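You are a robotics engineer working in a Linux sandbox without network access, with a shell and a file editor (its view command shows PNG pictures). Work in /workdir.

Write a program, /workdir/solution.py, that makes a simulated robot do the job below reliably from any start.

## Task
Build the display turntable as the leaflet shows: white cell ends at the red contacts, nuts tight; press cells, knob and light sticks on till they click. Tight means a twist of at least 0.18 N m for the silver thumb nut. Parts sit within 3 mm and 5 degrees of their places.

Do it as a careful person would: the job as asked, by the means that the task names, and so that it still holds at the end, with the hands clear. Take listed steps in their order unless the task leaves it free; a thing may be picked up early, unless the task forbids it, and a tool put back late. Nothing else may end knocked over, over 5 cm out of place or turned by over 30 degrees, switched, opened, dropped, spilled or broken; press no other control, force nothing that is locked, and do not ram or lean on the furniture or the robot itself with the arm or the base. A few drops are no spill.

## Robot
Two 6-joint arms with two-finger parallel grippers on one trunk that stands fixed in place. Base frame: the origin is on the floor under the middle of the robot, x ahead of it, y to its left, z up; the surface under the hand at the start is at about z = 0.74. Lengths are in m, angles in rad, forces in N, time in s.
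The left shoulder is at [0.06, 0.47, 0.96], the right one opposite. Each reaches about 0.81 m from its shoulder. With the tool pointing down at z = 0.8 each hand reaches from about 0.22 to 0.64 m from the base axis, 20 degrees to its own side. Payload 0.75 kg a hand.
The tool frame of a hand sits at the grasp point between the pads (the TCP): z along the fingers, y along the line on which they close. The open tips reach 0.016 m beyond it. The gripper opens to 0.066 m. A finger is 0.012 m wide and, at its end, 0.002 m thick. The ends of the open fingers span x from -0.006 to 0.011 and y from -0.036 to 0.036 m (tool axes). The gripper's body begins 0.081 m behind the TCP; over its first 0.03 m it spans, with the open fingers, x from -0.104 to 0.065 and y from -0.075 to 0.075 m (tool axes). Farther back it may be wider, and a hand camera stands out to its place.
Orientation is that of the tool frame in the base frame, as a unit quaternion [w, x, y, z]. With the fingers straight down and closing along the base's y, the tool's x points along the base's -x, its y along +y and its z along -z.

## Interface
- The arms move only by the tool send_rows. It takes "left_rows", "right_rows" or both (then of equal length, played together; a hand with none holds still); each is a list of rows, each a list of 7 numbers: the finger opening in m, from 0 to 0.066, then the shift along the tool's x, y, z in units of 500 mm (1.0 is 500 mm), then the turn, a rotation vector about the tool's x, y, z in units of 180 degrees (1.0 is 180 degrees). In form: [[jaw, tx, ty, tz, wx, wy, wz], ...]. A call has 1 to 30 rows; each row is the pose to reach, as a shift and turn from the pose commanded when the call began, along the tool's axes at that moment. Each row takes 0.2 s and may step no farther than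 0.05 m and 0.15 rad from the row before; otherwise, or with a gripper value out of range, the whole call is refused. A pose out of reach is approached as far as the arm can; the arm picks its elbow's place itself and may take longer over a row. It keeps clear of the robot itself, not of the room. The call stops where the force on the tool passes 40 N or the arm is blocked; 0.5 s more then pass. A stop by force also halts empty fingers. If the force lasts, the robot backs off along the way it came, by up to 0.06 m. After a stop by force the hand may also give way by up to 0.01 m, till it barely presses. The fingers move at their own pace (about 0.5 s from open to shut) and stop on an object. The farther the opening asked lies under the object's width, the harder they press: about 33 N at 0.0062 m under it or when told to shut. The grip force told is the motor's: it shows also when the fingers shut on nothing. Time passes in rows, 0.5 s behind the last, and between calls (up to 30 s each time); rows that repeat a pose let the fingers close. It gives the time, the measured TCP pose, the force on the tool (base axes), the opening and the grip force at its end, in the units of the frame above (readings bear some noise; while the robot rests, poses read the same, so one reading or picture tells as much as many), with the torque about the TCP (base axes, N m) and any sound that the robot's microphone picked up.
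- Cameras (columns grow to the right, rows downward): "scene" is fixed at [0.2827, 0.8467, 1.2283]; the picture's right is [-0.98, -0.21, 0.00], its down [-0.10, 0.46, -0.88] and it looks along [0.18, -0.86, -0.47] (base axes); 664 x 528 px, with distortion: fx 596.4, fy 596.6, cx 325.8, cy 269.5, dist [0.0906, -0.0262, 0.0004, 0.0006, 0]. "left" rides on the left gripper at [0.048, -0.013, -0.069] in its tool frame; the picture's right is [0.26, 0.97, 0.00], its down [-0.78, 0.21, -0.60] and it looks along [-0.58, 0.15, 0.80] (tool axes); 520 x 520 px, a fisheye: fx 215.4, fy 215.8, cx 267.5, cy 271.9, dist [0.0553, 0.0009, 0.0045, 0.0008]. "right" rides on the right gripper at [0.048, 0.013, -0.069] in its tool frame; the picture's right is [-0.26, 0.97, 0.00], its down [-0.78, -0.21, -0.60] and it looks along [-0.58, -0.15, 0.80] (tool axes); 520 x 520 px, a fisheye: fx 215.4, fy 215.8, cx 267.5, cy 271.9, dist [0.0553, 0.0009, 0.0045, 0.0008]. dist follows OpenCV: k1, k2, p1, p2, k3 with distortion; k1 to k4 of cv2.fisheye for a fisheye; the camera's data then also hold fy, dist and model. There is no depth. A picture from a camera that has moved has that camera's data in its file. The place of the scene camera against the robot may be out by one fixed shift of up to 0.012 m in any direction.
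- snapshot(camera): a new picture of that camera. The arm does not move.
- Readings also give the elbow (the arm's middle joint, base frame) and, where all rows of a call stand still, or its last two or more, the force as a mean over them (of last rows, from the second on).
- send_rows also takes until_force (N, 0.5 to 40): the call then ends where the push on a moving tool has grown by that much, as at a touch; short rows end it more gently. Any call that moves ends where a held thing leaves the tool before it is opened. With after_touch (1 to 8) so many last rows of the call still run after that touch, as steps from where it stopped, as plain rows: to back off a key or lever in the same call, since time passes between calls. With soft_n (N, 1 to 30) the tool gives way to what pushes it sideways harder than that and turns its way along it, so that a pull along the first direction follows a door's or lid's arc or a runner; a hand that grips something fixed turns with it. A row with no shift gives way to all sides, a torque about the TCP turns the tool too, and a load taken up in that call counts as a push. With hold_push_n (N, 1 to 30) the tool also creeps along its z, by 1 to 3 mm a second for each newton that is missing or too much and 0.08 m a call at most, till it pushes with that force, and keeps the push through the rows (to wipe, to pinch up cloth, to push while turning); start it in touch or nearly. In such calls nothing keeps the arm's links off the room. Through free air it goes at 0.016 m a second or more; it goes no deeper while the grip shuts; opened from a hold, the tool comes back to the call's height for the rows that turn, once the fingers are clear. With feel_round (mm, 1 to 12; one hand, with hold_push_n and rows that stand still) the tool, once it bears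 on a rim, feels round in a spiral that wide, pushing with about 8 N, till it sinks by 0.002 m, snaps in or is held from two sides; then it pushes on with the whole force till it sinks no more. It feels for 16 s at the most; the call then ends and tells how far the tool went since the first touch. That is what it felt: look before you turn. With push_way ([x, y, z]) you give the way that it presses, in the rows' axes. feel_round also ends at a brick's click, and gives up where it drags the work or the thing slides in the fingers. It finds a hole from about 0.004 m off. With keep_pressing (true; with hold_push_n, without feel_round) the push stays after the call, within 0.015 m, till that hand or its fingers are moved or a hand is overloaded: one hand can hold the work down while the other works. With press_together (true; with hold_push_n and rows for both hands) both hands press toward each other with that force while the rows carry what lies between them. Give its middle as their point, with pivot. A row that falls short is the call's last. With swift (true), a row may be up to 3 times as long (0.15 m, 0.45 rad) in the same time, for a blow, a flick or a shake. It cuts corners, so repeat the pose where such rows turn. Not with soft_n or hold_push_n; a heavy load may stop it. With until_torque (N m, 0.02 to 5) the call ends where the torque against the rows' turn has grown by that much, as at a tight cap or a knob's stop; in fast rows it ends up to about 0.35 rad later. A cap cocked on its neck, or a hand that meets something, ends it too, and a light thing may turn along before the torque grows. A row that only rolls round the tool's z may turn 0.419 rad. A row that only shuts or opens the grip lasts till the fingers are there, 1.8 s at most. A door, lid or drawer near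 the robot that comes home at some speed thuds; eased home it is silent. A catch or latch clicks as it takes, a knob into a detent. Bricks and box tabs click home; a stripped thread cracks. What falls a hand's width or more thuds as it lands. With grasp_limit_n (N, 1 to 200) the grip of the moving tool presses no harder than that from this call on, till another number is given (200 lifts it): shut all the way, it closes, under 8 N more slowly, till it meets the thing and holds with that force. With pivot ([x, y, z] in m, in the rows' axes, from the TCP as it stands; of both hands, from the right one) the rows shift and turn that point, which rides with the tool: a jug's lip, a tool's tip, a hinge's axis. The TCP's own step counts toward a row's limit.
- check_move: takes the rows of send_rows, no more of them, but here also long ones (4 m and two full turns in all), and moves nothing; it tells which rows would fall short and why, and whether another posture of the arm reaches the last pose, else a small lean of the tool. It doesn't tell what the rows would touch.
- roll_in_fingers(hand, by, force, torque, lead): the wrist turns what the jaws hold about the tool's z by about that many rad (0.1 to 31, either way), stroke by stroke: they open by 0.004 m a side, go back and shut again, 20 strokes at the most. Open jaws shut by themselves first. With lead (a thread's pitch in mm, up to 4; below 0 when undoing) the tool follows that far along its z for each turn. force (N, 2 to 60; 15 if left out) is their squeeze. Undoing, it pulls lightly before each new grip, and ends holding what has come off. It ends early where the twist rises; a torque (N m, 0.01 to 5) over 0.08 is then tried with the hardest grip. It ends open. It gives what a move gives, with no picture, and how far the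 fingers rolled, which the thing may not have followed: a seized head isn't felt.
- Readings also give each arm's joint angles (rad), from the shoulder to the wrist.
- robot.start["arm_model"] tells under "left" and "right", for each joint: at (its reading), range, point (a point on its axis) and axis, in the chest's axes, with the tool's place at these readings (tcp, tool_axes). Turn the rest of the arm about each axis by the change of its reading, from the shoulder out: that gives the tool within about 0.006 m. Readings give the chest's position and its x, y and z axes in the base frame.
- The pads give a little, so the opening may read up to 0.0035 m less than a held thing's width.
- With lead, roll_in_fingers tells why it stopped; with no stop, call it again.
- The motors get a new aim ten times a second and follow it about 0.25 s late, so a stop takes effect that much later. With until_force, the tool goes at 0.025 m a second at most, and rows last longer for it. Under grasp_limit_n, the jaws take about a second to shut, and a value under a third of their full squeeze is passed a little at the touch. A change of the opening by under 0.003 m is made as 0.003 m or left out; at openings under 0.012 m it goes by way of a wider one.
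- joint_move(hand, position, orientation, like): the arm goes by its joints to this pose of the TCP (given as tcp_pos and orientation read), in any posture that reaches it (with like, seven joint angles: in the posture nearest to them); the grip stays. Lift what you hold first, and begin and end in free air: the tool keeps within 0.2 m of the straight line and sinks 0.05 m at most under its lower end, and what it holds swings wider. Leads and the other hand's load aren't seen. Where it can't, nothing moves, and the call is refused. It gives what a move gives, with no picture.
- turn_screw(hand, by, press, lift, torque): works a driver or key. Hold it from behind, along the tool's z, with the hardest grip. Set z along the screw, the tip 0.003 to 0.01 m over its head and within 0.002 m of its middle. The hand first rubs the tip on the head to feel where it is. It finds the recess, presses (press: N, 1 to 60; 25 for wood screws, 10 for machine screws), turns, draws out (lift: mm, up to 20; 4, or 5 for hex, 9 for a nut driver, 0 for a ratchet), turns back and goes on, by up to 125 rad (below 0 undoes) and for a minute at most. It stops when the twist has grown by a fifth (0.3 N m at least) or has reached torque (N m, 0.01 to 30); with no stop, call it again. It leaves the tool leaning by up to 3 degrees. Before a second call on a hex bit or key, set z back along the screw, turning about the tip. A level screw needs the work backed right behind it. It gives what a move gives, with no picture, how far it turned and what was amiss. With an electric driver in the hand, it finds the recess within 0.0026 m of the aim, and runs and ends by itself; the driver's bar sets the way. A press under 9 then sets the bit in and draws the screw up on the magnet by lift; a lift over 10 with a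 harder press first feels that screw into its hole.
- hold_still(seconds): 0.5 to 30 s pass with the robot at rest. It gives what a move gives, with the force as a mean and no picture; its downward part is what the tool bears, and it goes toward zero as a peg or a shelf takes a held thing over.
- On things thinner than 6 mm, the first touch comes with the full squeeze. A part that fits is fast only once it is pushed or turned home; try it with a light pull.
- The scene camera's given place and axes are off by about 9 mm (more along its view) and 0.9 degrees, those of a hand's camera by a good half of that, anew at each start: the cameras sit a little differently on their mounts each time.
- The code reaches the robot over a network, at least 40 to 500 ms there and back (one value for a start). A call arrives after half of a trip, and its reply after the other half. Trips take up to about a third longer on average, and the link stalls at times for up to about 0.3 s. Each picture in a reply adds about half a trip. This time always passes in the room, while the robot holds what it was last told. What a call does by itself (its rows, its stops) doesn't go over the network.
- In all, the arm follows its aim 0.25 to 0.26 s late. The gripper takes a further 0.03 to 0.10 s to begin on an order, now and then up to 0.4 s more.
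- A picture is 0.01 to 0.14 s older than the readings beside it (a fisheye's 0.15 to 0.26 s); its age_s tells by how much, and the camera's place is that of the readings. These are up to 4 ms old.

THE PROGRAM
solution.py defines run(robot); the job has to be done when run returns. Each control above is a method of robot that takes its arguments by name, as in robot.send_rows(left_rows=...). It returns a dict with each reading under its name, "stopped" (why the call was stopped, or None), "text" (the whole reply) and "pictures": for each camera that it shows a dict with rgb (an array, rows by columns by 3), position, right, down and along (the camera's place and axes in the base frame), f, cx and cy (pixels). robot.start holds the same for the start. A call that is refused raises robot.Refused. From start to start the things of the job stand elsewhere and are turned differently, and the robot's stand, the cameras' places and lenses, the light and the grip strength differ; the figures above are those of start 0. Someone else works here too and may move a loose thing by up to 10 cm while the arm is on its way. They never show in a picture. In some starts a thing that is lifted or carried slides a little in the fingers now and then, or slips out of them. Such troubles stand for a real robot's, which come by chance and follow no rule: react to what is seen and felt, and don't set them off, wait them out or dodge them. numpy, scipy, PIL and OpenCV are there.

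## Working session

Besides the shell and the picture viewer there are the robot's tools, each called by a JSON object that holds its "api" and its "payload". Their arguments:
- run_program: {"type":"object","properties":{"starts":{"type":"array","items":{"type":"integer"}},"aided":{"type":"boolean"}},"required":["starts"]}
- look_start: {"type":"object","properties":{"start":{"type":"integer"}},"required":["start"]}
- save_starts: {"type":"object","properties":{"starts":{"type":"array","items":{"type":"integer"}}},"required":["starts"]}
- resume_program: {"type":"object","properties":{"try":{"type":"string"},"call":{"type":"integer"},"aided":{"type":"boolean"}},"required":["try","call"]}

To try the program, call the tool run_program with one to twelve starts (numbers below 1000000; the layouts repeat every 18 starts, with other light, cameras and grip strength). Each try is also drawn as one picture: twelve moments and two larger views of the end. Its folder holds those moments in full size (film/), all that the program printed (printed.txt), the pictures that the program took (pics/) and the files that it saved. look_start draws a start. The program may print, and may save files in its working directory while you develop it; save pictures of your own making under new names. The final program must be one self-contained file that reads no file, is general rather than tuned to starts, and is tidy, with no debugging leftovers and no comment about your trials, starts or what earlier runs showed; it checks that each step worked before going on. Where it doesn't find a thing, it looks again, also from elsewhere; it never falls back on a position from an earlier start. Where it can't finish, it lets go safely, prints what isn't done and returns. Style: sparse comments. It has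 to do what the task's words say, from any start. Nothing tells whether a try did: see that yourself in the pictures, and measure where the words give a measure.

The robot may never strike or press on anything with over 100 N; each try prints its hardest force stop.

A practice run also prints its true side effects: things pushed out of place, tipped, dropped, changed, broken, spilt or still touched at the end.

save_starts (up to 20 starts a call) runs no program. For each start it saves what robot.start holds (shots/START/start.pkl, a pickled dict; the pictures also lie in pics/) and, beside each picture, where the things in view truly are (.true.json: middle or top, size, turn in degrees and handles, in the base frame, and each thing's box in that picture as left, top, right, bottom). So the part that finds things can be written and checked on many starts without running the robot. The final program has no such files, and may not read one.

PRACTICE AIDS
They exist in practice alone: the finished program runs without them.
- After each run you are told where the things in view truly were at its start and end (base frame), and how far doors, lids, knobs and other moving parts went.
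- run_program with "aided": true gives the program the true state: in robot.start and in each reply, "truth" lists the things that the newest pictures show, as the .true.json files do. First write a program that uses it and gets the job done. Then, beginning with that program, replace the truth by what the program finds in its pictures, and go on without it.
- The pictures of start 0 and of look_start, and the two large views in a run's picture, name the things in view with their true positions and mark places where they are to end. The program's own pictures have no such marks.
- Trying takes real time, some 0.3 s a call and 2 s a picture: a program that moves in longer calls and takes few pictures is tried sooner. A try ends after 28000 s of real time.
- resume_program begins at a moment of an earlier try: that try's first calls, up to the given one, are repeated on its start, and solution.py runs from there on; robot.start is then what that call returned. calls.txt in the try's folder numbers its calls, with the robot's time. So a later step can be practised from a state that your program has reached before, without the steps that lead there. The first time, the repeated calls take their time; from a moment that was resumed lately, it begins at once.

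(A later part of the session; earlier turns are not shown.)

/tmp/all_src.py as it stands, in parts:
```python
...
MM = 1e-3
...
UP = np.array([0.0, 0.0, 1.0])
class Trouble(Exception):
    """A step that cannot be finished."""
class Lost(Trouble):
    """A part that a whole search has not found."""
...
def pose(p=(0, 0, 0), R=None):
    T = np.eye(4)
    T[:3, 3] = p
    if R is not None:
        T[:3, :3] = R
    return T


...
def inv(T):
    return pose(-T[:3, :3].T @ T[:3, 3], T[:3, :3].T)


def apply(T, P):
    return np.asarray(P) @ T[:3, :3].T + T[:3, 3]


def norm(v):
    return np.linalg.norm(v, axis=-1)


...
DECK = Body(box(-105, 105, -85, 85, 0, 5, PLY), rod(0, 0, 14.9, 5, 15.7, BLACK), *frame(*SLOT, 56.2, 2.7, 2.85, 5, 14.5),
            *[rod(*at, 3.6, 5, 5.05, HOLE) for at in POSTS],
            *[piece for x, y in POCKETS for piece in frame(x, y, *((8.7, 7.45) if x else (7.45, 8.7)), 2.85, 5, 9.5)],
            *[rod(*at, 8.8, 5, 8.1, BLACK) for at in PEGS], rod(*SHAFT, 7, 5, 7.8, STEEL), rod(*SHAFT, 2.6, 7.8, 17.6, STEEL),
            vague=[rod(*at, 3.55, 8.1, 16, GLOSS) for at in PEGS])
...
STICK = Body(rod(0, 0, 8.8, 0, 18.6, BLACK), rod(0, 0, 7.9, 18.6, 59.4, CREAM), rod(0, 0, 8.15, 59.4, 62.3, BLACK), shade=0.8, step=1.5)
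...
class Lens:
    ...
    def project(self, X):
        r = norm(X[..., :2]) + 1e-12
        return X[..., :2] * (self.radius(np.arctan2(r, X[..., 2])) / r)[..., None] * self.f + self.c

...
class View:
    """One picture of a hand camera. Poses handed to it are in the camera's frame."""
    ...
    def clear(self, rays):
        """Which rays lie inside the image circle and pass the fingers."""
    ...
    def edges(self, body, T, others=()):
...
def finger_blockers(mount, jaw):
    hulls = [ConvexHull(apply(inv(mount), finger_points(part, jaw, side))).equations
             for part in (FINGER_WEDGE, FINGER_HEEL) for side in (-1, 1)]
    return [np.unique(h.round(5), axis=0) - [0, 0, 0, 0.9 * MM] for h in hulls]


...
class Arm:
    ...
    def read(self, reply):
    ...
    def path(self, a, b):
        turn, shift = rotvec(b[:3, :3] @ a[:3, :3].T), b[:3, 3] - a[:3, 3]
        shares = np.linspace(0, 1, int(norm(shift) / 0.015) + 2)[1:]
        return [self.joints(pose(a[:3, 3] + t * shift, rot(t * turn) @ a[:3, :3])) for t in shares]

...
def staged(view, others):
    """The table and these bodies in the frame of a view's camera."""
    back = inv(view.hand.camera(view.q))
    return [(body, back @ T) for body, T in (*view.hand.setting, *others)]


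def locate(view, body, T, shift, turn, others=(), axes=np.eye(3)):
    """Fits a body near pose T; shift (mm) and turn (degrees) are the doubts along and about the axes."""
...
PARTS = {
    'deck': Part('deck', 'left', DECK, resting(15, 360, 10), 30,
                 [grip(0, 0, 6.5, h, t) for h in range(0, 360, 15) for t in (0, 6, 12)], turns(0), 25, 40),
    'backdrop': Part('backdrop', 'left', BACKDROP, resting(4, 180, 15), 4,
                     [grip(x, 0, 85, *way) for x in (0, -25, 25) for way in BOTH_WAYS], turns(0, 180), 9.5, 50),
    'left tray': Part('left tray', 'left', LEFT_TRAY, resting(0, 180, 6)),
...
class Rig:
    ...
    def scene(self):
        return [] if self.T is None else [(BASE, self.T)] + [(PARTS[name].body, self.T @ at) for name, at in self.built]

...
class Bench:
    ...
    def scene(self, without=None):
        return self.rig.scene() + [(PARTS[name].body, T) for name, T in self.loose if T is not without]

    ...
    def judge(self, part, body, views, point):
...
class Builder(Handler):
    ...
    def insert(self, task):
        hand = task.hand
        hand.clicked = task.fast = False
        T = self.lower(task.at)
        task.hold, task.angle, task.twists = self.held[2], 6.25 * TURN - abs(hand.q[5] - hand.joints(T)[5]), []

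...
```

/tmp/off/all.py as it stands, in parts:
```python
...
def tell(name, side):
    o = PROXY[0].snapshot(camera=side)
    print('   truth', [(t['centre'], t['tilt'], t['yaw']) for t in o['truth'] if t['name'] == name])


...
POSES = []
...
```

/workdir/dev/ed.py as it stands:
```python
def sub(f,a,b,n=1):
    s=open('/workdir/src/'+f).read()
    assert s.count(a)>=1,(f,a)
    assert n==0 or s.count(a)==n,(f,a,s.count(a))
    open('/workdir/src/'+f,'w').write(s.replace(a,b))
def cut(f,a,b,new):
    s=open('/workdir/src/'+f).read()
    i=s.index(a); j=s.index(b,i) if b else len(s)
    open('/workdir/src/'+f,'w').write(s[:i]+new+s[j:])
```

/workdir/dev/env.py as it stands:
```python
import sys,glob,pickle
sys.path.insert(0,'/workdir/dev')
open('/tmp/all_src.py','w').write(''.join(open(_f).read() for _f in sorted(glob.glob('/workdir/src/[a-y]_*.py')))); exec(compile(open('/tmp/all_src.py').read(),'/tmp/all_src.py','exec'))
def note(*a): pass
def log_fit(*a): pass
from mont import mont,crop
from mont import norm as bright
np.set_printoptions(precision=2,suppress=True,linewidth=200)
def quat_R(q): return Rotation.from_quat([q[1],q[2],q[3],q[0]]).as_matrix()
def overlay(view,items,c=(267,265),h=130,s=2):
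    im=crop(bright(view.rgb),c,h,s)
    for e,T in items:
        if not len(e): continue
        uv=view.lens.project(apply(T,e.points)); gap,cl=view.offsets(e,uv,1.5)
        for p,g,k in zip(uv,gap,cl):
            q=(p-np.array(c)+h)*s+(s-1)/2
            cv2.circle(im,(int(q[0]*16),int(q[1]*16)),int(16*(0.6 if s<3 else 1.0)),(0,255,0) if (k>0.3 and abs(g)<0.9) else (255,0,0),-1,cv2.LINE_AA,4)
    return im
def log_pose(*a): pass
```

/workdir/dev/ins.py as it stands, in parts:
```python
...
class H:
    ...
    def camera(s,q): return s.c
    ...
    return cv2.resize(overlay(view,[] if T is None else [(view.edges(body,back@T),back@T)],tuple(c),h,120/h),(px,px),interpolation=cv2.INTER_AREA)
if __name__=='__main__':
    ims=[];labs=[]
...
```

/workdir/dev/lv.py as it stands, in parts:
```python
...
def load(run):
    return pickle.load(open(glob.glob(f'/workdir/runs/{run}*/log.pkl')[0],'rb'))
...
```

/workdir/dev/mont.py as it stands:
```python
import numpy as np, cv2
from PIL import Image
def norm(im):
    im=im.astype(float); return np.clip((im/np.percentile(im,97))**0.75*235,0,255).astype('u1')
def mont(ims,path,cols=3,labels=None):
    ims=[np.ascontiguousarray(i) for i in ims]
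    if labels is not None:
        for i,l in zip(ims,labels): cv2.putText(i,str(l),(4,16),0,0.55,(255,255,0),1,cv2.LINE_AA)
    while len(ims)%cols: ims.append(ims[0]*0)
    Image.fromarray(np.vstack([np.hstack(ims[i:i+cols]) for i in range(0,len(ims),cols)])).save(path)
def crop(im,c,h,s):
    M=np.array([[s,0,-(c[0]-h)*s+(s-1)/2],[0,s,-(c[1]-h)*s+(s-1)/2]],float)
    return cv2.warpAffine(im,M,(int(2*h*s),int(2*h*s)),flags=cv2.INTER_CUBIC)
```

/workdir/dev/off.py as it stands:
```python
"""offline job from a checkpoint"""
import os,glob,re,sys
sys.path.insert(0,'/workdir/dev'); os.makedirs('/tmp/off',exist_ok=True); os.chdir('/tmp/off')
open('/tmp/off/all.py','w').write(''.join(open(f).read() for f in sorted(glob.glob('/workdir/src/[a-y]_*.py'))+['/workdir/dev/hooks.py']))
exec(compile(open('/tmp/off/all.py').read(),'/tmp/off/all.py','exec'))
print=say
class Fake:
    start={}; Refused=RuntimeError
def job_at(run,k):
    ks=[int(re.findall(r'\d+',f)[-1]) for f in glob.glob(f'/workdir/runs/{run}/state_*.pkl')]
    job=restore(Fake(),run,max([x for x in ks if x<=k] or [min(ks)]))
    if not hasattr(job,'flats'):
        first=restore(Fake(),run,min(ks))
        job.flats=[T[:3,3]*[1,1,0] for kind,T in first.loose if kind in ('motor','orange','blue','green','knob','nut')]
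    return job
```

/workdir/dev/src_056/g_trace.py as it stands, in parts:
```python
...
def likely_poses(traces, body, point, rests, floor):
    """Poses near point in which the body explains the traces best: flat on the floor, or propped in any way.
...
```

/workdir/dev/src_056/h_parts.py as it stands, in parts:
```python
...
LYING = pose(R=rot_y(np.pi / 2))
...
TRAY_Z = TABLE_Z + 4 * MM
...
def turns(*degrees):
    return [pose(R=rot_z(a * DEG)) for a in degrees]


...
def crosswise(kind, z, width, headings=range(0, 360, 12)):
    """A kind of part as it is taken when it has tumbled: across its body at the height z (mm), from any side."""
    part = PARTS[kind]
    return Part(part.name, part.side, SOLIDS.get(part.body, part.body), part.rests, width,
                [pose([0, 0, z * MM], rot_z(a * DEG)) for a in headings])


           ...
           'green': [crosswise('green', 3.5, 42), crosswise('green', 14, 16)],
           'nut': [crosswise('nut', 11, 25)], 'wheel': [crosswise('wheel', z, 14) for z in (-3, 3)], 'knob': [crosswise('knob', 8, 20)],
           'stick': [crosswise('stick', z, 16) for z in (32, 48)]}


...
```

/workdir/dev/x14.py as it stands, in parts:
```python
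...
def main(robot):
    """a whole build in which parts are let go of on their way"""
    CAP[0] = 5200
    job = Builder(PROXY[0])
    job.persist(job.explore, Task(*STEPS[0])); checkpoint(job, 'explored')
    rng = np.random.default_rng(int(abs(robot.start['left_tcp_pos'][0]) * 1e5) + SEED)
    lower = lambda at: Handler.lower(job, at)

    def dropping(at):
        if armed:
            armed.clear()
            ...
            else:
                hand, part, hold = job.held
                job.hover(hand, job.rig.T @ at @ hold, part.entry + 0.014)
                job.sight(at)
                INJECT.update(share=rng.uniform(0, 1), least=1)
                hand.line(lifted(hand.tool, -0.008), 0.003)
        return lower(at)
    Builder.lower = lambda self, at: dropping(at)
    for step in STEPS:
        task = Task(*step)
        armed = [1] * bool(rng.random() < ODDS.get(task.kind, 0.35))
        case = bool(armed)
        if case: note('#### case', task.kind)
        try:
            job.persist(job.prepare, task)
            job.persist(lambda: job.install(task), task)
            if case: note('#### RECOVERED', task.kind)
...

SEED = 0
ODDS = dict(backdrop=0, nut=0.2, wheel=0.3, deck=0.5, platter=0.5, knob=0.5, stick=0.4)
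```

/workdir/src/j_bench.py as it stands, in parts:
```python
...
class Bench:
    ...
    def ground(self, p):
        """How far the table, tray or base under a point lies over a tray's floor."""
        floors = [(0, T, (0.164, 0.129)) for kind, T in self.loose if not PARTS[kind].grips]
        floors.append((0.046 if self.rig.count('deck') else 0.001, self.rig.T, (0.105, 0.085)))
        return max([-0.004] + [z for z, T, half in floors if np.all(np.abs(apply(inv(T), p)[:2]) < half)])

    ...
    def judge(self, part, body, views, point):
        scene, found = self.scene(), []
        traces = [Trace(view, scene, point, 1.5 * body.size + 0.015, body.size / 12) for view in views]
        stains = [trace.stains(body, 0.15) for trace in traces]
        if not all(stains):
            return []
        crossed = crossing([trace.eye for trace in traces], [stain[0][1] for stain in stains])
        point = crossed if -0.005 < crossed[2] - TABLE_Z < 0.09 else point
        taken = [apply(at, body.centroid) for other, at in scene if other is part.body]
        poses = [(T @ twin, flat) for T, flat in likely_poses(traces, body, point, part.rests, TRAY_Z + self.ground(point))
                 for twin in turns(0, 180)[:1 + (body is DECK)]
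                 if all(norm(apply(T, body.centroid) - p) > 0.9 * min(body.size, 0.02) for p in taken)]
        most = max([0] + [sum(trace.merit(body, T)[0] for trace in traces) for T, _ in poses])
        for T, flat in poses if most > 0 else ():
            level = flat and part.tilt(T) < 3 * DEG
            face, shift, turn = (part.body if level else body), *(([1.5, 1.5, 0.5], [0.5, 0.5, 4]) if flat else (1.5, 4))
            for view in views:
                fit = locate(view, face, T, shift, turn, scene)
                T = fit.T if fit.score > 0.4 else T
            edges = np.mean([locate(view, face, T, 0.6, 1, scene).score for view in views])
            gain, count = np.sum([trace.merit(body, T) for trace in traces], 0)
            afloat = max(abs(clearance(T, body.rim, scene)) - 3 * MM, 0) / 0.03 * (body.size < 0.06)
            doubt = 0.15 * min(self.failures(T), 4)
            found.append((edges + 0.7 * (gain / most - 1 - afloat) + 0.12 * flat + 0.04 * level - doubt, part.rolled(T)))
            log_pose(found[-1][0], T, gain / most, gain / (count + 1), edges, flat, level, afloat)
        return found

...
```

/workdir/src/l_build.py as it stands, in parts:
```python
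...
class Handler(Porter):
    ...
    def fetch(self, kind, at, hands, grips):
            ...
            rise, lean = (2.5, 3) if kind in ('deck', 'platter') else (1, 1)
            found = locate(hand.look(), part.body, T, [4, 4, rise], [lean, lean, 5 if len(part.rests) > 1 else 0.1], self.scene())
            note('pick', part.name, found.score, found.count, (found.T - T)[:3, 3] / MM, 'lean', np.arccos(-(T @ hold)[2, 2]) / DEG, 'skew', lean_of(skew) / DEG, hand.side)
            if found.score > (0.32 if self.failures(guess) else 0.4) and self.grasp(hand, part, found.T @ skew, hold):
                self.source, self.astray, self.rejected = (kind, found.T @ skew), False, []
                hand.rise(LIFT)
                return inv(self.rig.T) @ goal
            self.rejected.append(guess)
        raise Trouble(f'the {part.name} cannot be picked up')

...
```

View /workdir/dev/m1.png

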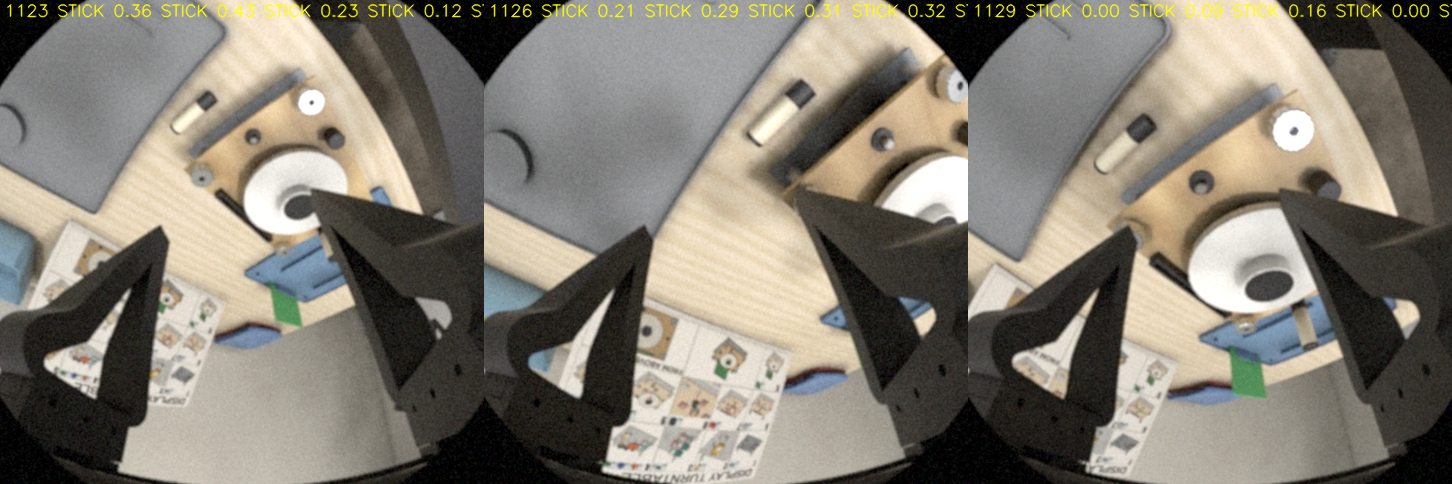

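```bash
cd /workdir/dev; cat ins.py | head -40; cat > /tmp/a2.py <<'E'
exec(open('/workdir/dev/off.py').read())
import lv
def views_of(job,run,calls):
    LOG,V=lv.load(run); out=[]
    for k in calls:
        v=V[k]; pic=dict(v['pic']); pic['rgb']=cv2.imdecode(pic['rgb'],1)
        view=View(pic,finger_blockers(v['mount'],v['w'])); view.hand=job.hands[v['side']]; view.q=v['q']; view.call=k; out.append(view)
    return out
def draw(views,body,Ts,p,scene):
    ims=[]
    for view in views:
        cam=view.hand.camera(view.q); c=view.lens.project(apply(inv(cam),p)[None])[0]
        for T in Ts:
            seen=inv(cam)@T
            ims.append(lv.overlay(view,[(view.edges(body,seen,staged(view,scene)),seen)],tuple(c.astype(int)),60,2.5))
    return ims
if __name__=='__main__':
  ims=[]
  for run,k,calls,p in (('056_start74',1099,(1126,1129),[343.8,-91.2,754.3]),('056_start66',1307,(1501,1504),[332.4,167.2,754.9])):
    job=job_at(run,k); job.loose=[x for x in job.loose if x[0]!='stick']; job.rejected=[]
    views=views_of(job,run,calls); POSES.clear(); p=np.array(p)*MM
    found=job.judge(PARTS['stick'],STICK,views,p)
    P=sorted(POSES,key=lambda p:-p[0])[:2]
    for q in sorted(POSES,key=lambda p:-p[0])[:5]: print(np.round([q[0],*q[2:]],2),apply(q[1],STICK.middle)/MM,q[1][:3,2])
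    ims+=draw(views,STICK,[q[1] for q in P],p,job.scene())
  lv.mont(ims,'/workdir/dev/m1.png',4,['']*len(ims))
E
python3 /tmp/a2.py
```

```text
from off import *
from mont import mont,crop
from mont import norm as bright
from env import overlay
D=pickle.load(open('/workdir/dev/insp.pkl','rb'))
class H:
    def __init__(s,v,setting): s.c,s.mount,s.setting,s.width=v['cam'],v['mount'],setting,v['w']
    def camera(s,q): return s.c
def case(o):
    job=job_at(o['run'],o['state']); views=[]
    for v in o['views']:
        pic=dict(v['pic']); pic['rgb']=cv2.imdecode(pic['rgb'],1); view=View(pic,finger_blockers(v['mount'],v['w'])); view.q=view.call=0
        view.hand=H(v,job.hands['left'].setting); views.append(view)
    return job,views
def tile(view,p,body,T=None,px=150):
    back=inv(view.hand.c); c=view.lens.project(apply(back,p)).round().astype(int); h=int(np.clip(body.size/MM*1.9,26,120))
    return cv2.resize(overlay(view,[] if T is None else [(view.edges(body,back@T),back@T)],tuple(c),h,120/h),(px,px),interpolation=cv2.INTER_AREA)
if __name__=='__main__':
    ims=[];labs=[]
    for i,o in enumerate(D):
        if o['kind'] in sys.argv[1:] and not o['truth']:
            job,views=case(o); ims.append(tile(views[0],o['p'],PARTS[o['kind']].body,px=110)); labs.append(f"{i}")
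    mont(ims,'/workdir/dev/m1.png',13,labs)
[0.15 0.86 0.3  0.13 1.   0.   0.  ] [360.16 -66.7  746.22] [-0.6  -0.8  -0.02]
[0.14 1.   0.3  0.14 0.   0.   0.  ] [359.85 -73.15 755.56] [-0.68 -0.73 -0.05]
[-0.06  0.77  0.28  0.22  0.    0.    0.17] [345.26 -66.28 750.53] [-0.07 -0.94  0.33]
[-0.1   0.42  0.13  0.19  1.    0.    0.  ] [338.77 -69.8  746.61] [-0.29  0.96 -0.02]
[-0.16  0.56  0.18  0.15  0.    0.    0.  ] [335.   -67.04 746.53] [ 0.35 -0.94  0.02]
[0.06 0.98 0.31 0.22 0.   0.   0.19] [337.26 172.89 757.14] [ 0.56  0.53 -0.63]
[-0.01  0.87  0.27  0.21  0.    0.    0.18] [339.9  172.58 754.97] [ 0.66  0.53 -0.53]
[-0.06  1.    0.33  0.16  0.    0.    0.31] [338.35 174.47 752.4 ] [ 0.6   0.55 -0.58]
[-0.1   0.53  0.15  0.11  1.    0.    0.  ] [349.93 173.16 746.73] [ 0.88  0.48 -0.02]
[-0.25  0.89  0.3   0.13  0.    0.    0.42] [316.66 167.78 751.04] [-0.61  0.44 -0.66]
```

View /workdir/dev/m1.png

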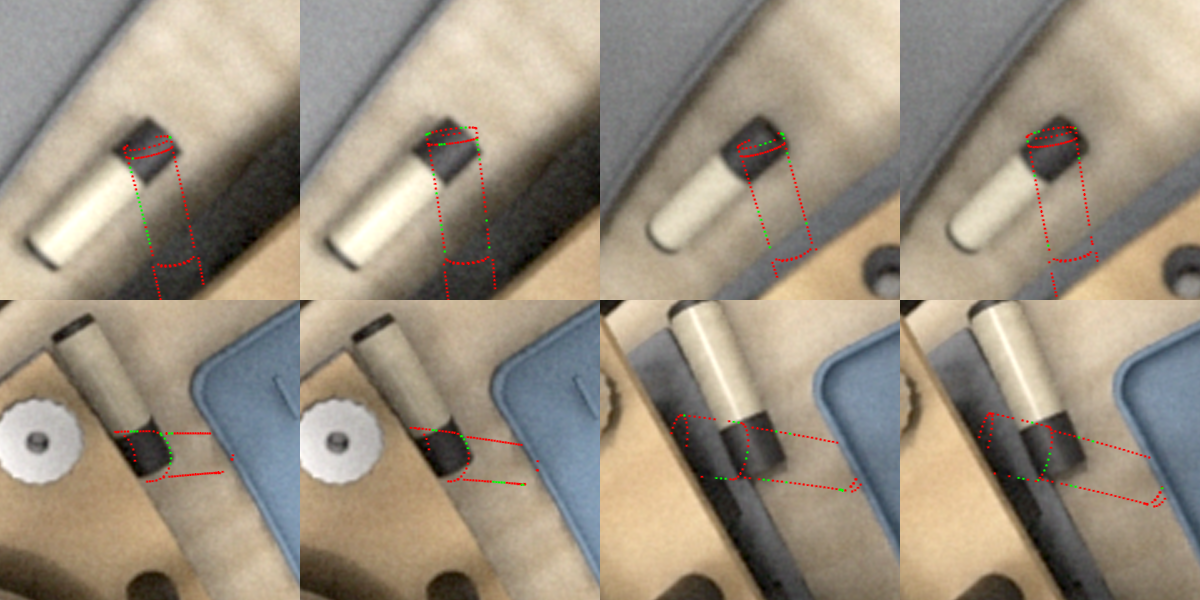

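```bash
cd /workdir; sed -n '/^def locate/,/^def /p;/^class Fit/,/^class /p' src/*.py | cut -c1-200 | head -60; cat > /tmp/e2.py <<'E'
import sys; sys.path.insert(0,'/workdir/dev')
from ed import *
cut('j_bench.py',"        poses = [(T @ twin, flat) for T, flat in likely_poses","        most = max([0]","""        floor = TRAY_Z + self.ground(point)
        poses = list(likely_poses(traces, body, point, part.rests, floor))
        if body is DECK:
            poses += [(T @ turns(180)[0], flat) for T, flat in poses]
        if body is STICK:
            poses.append((lying_stick(views, np.r_[point[:2], floor], scene), True))
        poses = [(T, flat) for T, flat in poses if all(norm(apply(T, body.centroid) - p) > 0.9 * min(body.size, 0.02) for p in taken)]
""")
s=open('/workdir/src/g_trace.py').read()
s+='''

def lying_stick(views, point, scene):
    """The best pose of a stick with its foot on this point. It has the colour of wood, so only its edges tell."""
    starts = [pose(point + 8.4 * MM * UP) @ way @ LYING @ pose([0, 0, -9 * MM]) for way in turns(*range(0, 360, 12))]
    fits = [locate(view, STICK, T, [4, 4, 0.5], [0.5, 0.5, 6], scene) for view in views for T in starts]
    return max(fits, key=lambda found: found.score * found.count ** 0.5).T
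'''
open('/workdir/src/g_trace.py','w').write(s)
sub('h_parts.py',"'nut': [crosswise('nut', 11, 25)],","'nut': [crosswise('nut', z, 25) for z in (11, 8.5)],")
sub('h_parts.py',"""'wheel': [crosswise('wheel', z, 14) for z in (-3, 3)], 'knob': [crosswise('knob', 8, 20)],
           'stick'""","""'wheel': [crosswise('wheel', z, 14) for z in (-3, 3)],
           'knob': [crosswise('knob', 8, 20)],
           'stick'""")
sub('h_parts.py',"(11, 8.5)], 'wheel'","(11, 8.5)],\n           'wheel'")
sub('l_build.py',"raise Trouble(f'the {part.name} cannot be picked up')","raise Lost(f'the {part.name} cannot be picked up')")
E
python3 /tmp/e2.py; cat > /tmp/a3.py <<'E'
exec(open('/tmp/a2.py').read().split("if __name__")[0])
import multiprocessing as mp
cases=[]
for run,k,hi in (('056_start74',1099,1700),('056_start66',1057,1700),('056_start70',2823,2920)):
    V=lv.load(run)[1]; L=open(f'/workdir/runs/{run}/notes.txt').read().split('\n'); n=0
    for l in L:
        m=re.match(r'(\d+)@\d+   suspect stick \[(.*)\]',l)
        if m and k<int(m[1])<hi:
            c=int(m[1]); calls=[x for x in sorted(V) if x>c][:2]; p=np.array(m[2].split(),float)
            cases.append((run,k,calls,p))
def one(c):
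    run,k,calls,p=c
    job=job_at(run,k); job.loose=[x for x in job.loose if x[0]!='stick']; job.rejected=[]
    views=views_of(job,run,calls); POSES.clear(); t=time.time()
    job.judge(PARTS['stick'],STICK,views,p*MM)
    if not POSES: return f'{run[-2:]} {calls[0]} {p} -'
    q=max(POSES,key=lambda p:p[0]); e=POSES[-1]
    return f'{run[-2:]} {calls[0]} {p} best {q[0]:.2f} {np.round(apply(q[1],STICK.middle)/MM)} | edge {np.round([e[0],e[2],e[4]],2)} {np.round(apply(e[1],STICK.middle)/MM)} {time.time()-t:.0f}s'
near=lambda c: min(np.hypot(*(c[3][:2]-x)) for x in {'74':[(350,-92),(408,-68)],'66':[(315,168)],'70':[(408,-68)]}[c[0][-2:]])<45
sel=[c for c in cases if near(c)][:14]+[c for c in cases if not near(c)][::8][:10]
with mp.Pool(2) as P:
    for r in P.map(one,sel,1): print(r)
E
time python3 /tmp/a3.py
```

```text
class Fit:
    """A fitted pose, the share of its edge points that were seen, and their number."""

    def __init__(self, T, score, count):
        self.T, self.score, self.count = T, score, count


# ---------------------------------------------------------------- the hand in its own camera

# Corners of a finger in mm: along the tool's x, outward from the pad, along the tool's z.
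TIP_NEAR, TIP_FAR, ROOT_FAR, KNUCKLE = (8.1, 0.72, 18), (-1.9, 0.29, 17), (-27.7, 7.25, -56.5), (20, 27.4, -42.5)
FINGER_WEDGE = [TIP_NEAR, TIP_FAR, ROOT_FAR, KNUCKLE, (23, 6, -55), (-24, 27.4, -41), (-28, 28, -80), (23, 6, -80)]
FINGER_HEEL = [(x, 27 + 13 * np.cos(a), -44 + 13 * np.sin(a)) for x in (-24, 22) for a in np.arange(-1, 2.1, 0.5)]
FINGER_HEEL += [(x, y, -85) for x in (-28, 23) for y in (8, 36)]


def nominal_mount(sign):
    axes = [[0.2562 * sign, 0.9666, 0], [-0.7757, 0.2056 * sign, -0.5967], [-0.5768, 0.1528 * sign, 0.8025]]
    return pose([0.048, -0.013 * sign, -0.069], rot(rotvec(np.array(axes).T)))


def finger_points(corners, jaw, side):
    return (np.array(corners) * MM + [0, jaw / 2, 0]) * [1, side, 1]


def finger_blockers(mount, jaw):
    hulls = [ConvexHull(apply(inv(mount), finger_points(part, jaw, side))).equations
             for part in (FINGER_WEDGE, FINGER_HEEL) for side in (-1, 1)]
    return [np.unique(h.round(5), axis=0) - [0, 0, 0, 0.9 * MM] for h in hulls]


def finger_edges(lens, jaw, T):
    points, normals = [], []
    for side in (-1, 1):
        near, far, root, knuckle = finger_points([TIP_NEAR, TIP_FAR, ROOT_FAR, KNUCKLE], jaw, side)
        for a, b, t, out in ((near, far, np.linspace(0.2, 0.8, 10), -1), (far, root, np.linspace(0.05, 0.7, 25), -1),
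                             (near, knuckle, np.linspace(0.06, 0.45, 20), 1)):
            P = a + np.outer(t, b - a)
            along = lens.project(apply(T, P + 1e-3 * (b - a))) - lens.project(apply(T, P))
            points.append(P)
            normals.append(unit(along[:, ::-1] * [1, -1]) * side * out)
    return Edges(np.vstack(points), np.vstack(normals), np.tile([0.9, 0, 0], (110, 1)))


def measure_mount(view, sign, jaw):
    """The camera's true pose in the tool frame, from the outline of the open fingers."""
    doubt = freedom(np.eye(4), np.array([3.5, 3.5, 6]) * MM, 0.35 * DEG)
    found = view.fit(lambda T: finger_edges(view.lens, jaw, T), inv(nominal_mount(sign)), doubt)
    return inv(found.T), found.score


# ---------------------------------------------------------------- arm kinematics

UPPER_ARM = np.array([0.0595, 0.0, 0.3])
FOREARM, HAND = 0.3, 0.2
TRUNK_X = 0.212
JOINT_LOW = np.array([-3.0, -1.75, 0.3, -3.0, -1.8, -3.0])
JOINT_HIGH = np.array([3.0, 1.2, 3.05, 3.0, 2.15, 3.0])
TOOL_DOWN = np.diag([-1.0, 1.0, -1.0])

74 1126 [343.8 -91.2 754.3] best 0.15 [360. -67. 746.] | edge [0.13 0.4  0.43] [365. -97. 748.] 16s
74 1164 [387.9 -32.5 814. ] best 0.19 [ 345. -117.  750.] | edge [-0.4  -0.35  0.43] [366. -91. 748.] 13s
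74 1337 [335.6 -52.9 758.8] -
74 1378 [382.1 -60.7 758.8] best 0.43 [436. -62. 748.] | edge [0.43 0.7  0.52] [436. -62. 748.] 13s
74 1384 [433.4 -83.2 754.5] best 0.39 [408. -75. 749.] | edge [0.39 0.83 0.39] [408. -75. 749.] 13s
74 1457 [388.7 -30.5 812.2] best 0.30 [411. -70. 762.] | edge [-0.37 -0.27  0.4 ] [407. -76. 748.] 12s
74 1521 [354.3 -56.1 758.7] -
74 1559 [389.  -31.9 814.6] best 0.19 [387.  52. 797.] | edge [-25.68 -36.02   0.12] [407. -46. 798.] 12s
74 1568 [432.2 -82.5 754.5] best 0.35 [436. -62. 748.] | edge [0.35 0.67 0.46] [436. -62. 748.] 15s
66 1086 [329.8 163.6 754.5] best 0.64 [310. 170. 748.] | edge [0.64 1.01 0.51] [310. 170. 748.] 12s
66 1313 [316.5 157.3 758.8] best 0.82 [309. 169. 747.] | edge [0.82 1.01 0.69] [309. 169. 747.] 13s
66 1475 [285.6 171.9 753.8] -
66 1501 [332.4 167.2 754.9] best 0.81 [310. 169. 748.] | edge [0.81 1.03 0.67] [310. 169. 748.] 12s
66 1699 [307.7 157.8 758.6] best 0.85 [309. 170. 747.] | edge [0.85 1.01 0.72] [309. 170. 747.] 11s
74 1133 [417.  104.6 812.9] -
74 1205 [ 277.7 -109.5  761.9] best 0.29 [278. -14. 746.] | edge [-4.11 -5.23  0.13] [ 297. -124.  748.] 11s
74 1269 [325.  -46.7 757.5] best 0.28 [337. -69. 748.] | edge [-1.38 -1.63  0.34] [339. -51. 749.] 13s
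74 1362 [353.8  72.  823.7] best -0.12 [357.  68. 804.] | edge [-5.97 -7.99  0.2 ] [386.  73. 799.] 6s
74 1441 [579.3 378.3 759.9] best -0.01 [540. 454. 752.] | edge [-0.29  0.13  0.2 ] [530. 451. 752.] 13s
74 1511 [293.2 124.5 812.2] best 0.14 [342.  69. 820.] | edge [-0.91 -0.77  0.25] [320.  72. 799.] 8s
74 1599 [575.1 189.  760.5] -
74 1662 [ 483.1 -298.2  757. ] -
66 1118 [347.4  76.6 823.4] -
66 1366 [344.  121.5 821.3] best 0.89 [362. 138. 821.] | edge [-0.65 -0.51  0.29] [377. 103. 798.] 12s
real	2m25.201s
user	4m28.225s
sys	0m4.083s
```

```bash
cd /workdir; cat dev/x13.py dev/x12.py dev/x6.py dev/mk.sh; ls runs/056_start65 | grep state | tr '\n' ' '; sed -n '500,512p' runs/056_start65/calls.txt | cut -c1-100
```

```text
def verdict(job):
    seen = {}
    for hand in job.hands.values():
        if job.rig.T is not None and not job.held:
            job.watch(hand, job.rig.T[:3, 3] + 0.05 * UP, 0.3); seen[hand.side] = PROXY[0].truth
    job.park(*job.hands.values())
    print('built', len(job.rig.built))


def main(robot):
    """goes on from a slip: resume.txt holds folder, checkpoint, call of the slip, last step"""
    folder, first, call, upto = open('/workdir/dev/resume.txt').read().split()
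    job = restore(robot, folder, int(first))
    catch_up(job, folder, int(call))
    task = Task(*STEPS[len(job.rig.built)])
    hand = task.hand = job.hands[task.part.side]
    hand.aim, hand.jaw = hand.slack(), 0
    job.forget(job.places(task.kind)[0])
    job.held, job.out, job.astray = (hand, task.part, task.part.grips[0]), {hand.side}, False
    fired = []

    def step():
        if not fired:
            fired.append(1)
            raise Stopped('slip')
        job.install(task)
    job.persist(step, task)
    for step in STEPS[len(job.rig.built):int(upto)]:
        task = Task(*step)
        job.persist(lambda: job.install(task), task)
    verdict(job)


def verdict(job):
    seen = {}
    for hand in job.hands.values():
        if job.rig.T is not None and not job.held:
            job.watch(hand, job.rig.T[:3, 3] + 0.05 * UP, 0.3); seen[hand.side] = PROXY[0].truth
    job.park(*job.hands.values())
    print('built', len(job.rig.built), 'backdrop', [t['tilt'] for tr in seen.values() for t in tr if 'backdrop' in t['name']])


def main(robot):
    """goes on from a checkpoint for some steps"""
    folder, call, upto = open('/workdir/dev/resume.txt').read().split()
    job = restore(robot, folder, int(call))
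    del STEPS[99:]
    for step in STEPS[len(job.rig.built):int(upto)]:
        task = Task(*step)
        job.persist(lambda: job.install(task), task)
        checkpoint(job, f'done {len(job.rig.built) - 1}')
    verdict(job)


def verdict(job):
    """dev: compares the truth with the seats"""
    seen = {}
    for hand in job.hands.values():
        if job.rig.T is not None and not job.held:
            job.watch(hand, job.rig.T[:3, 3] + 0.05 * UP, 0.3); seen[hand.side] = PROXY[0].truth
    job.park(*job.hands.values())
    pickle.dump(seen, open('end.pkl', 'wb'))
    print('built', len(job.rig.built), 'backdrop', [t['tilt'] for tr in seen.values() for t in tr if 'backdrop' in t['name']])


def main(robot):
    job = Builder(PROXY[0])
    job.build()
    verdict(job)
#!/bin/bash
# mk.sh script.py : solution.py = pieces + dev hooks + script
cd /workdir; cat src/[a-y]_*.py dev/hooks.py "$@" > solution.py; python3 -c "import ast;ast.parse(open('solution.py').read())"
state_109.pkl state_115.pkl state_165.pkl state_169.pkl state_198.pkl state_202.pkl state_368.pkl state_374.pkl state_392.pkl state_398.pkl state_486.pkl state_492.pkl state_61.pkl 500 949.4 s send_rows
501 951.3 s send_rows
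502 952.6 s send_rows
503 953.9 s send_rows
504 955.0 s send_rows
505 956.5 s send_rows
506 958.2 s send_rows
507 960.8 s send_rows
508 967.3 s send_rows
509 968.4 s send_rows
510 969.9 s send_rows
511 971.4 s send_rows
512 972.5 s joint_move
```

```bash
cd /workdir; sed -e 's/for step in STEPS:/for step in STEPS[:7]:/' -e 's/^SEED = 0/SEED = 1/' -e 's/^ODDS = .*/ODDS = dict(motor=0.3, cell=0.45, orange=0.2, blue=0.2, green=0.2, deck=1)/' -e 's/CAP\[0\] = 5200/CAP[0] = 2300/' dev/x14.py > dev/x15.py; dev/mk.sh dev/x15.py; tail -3 solution.py
```

```text
SEED = 1
ODDS = dict(motor=0.3, cell=0.45, orange=0.2, blue=0.2, green=0.2, deck=1)
```

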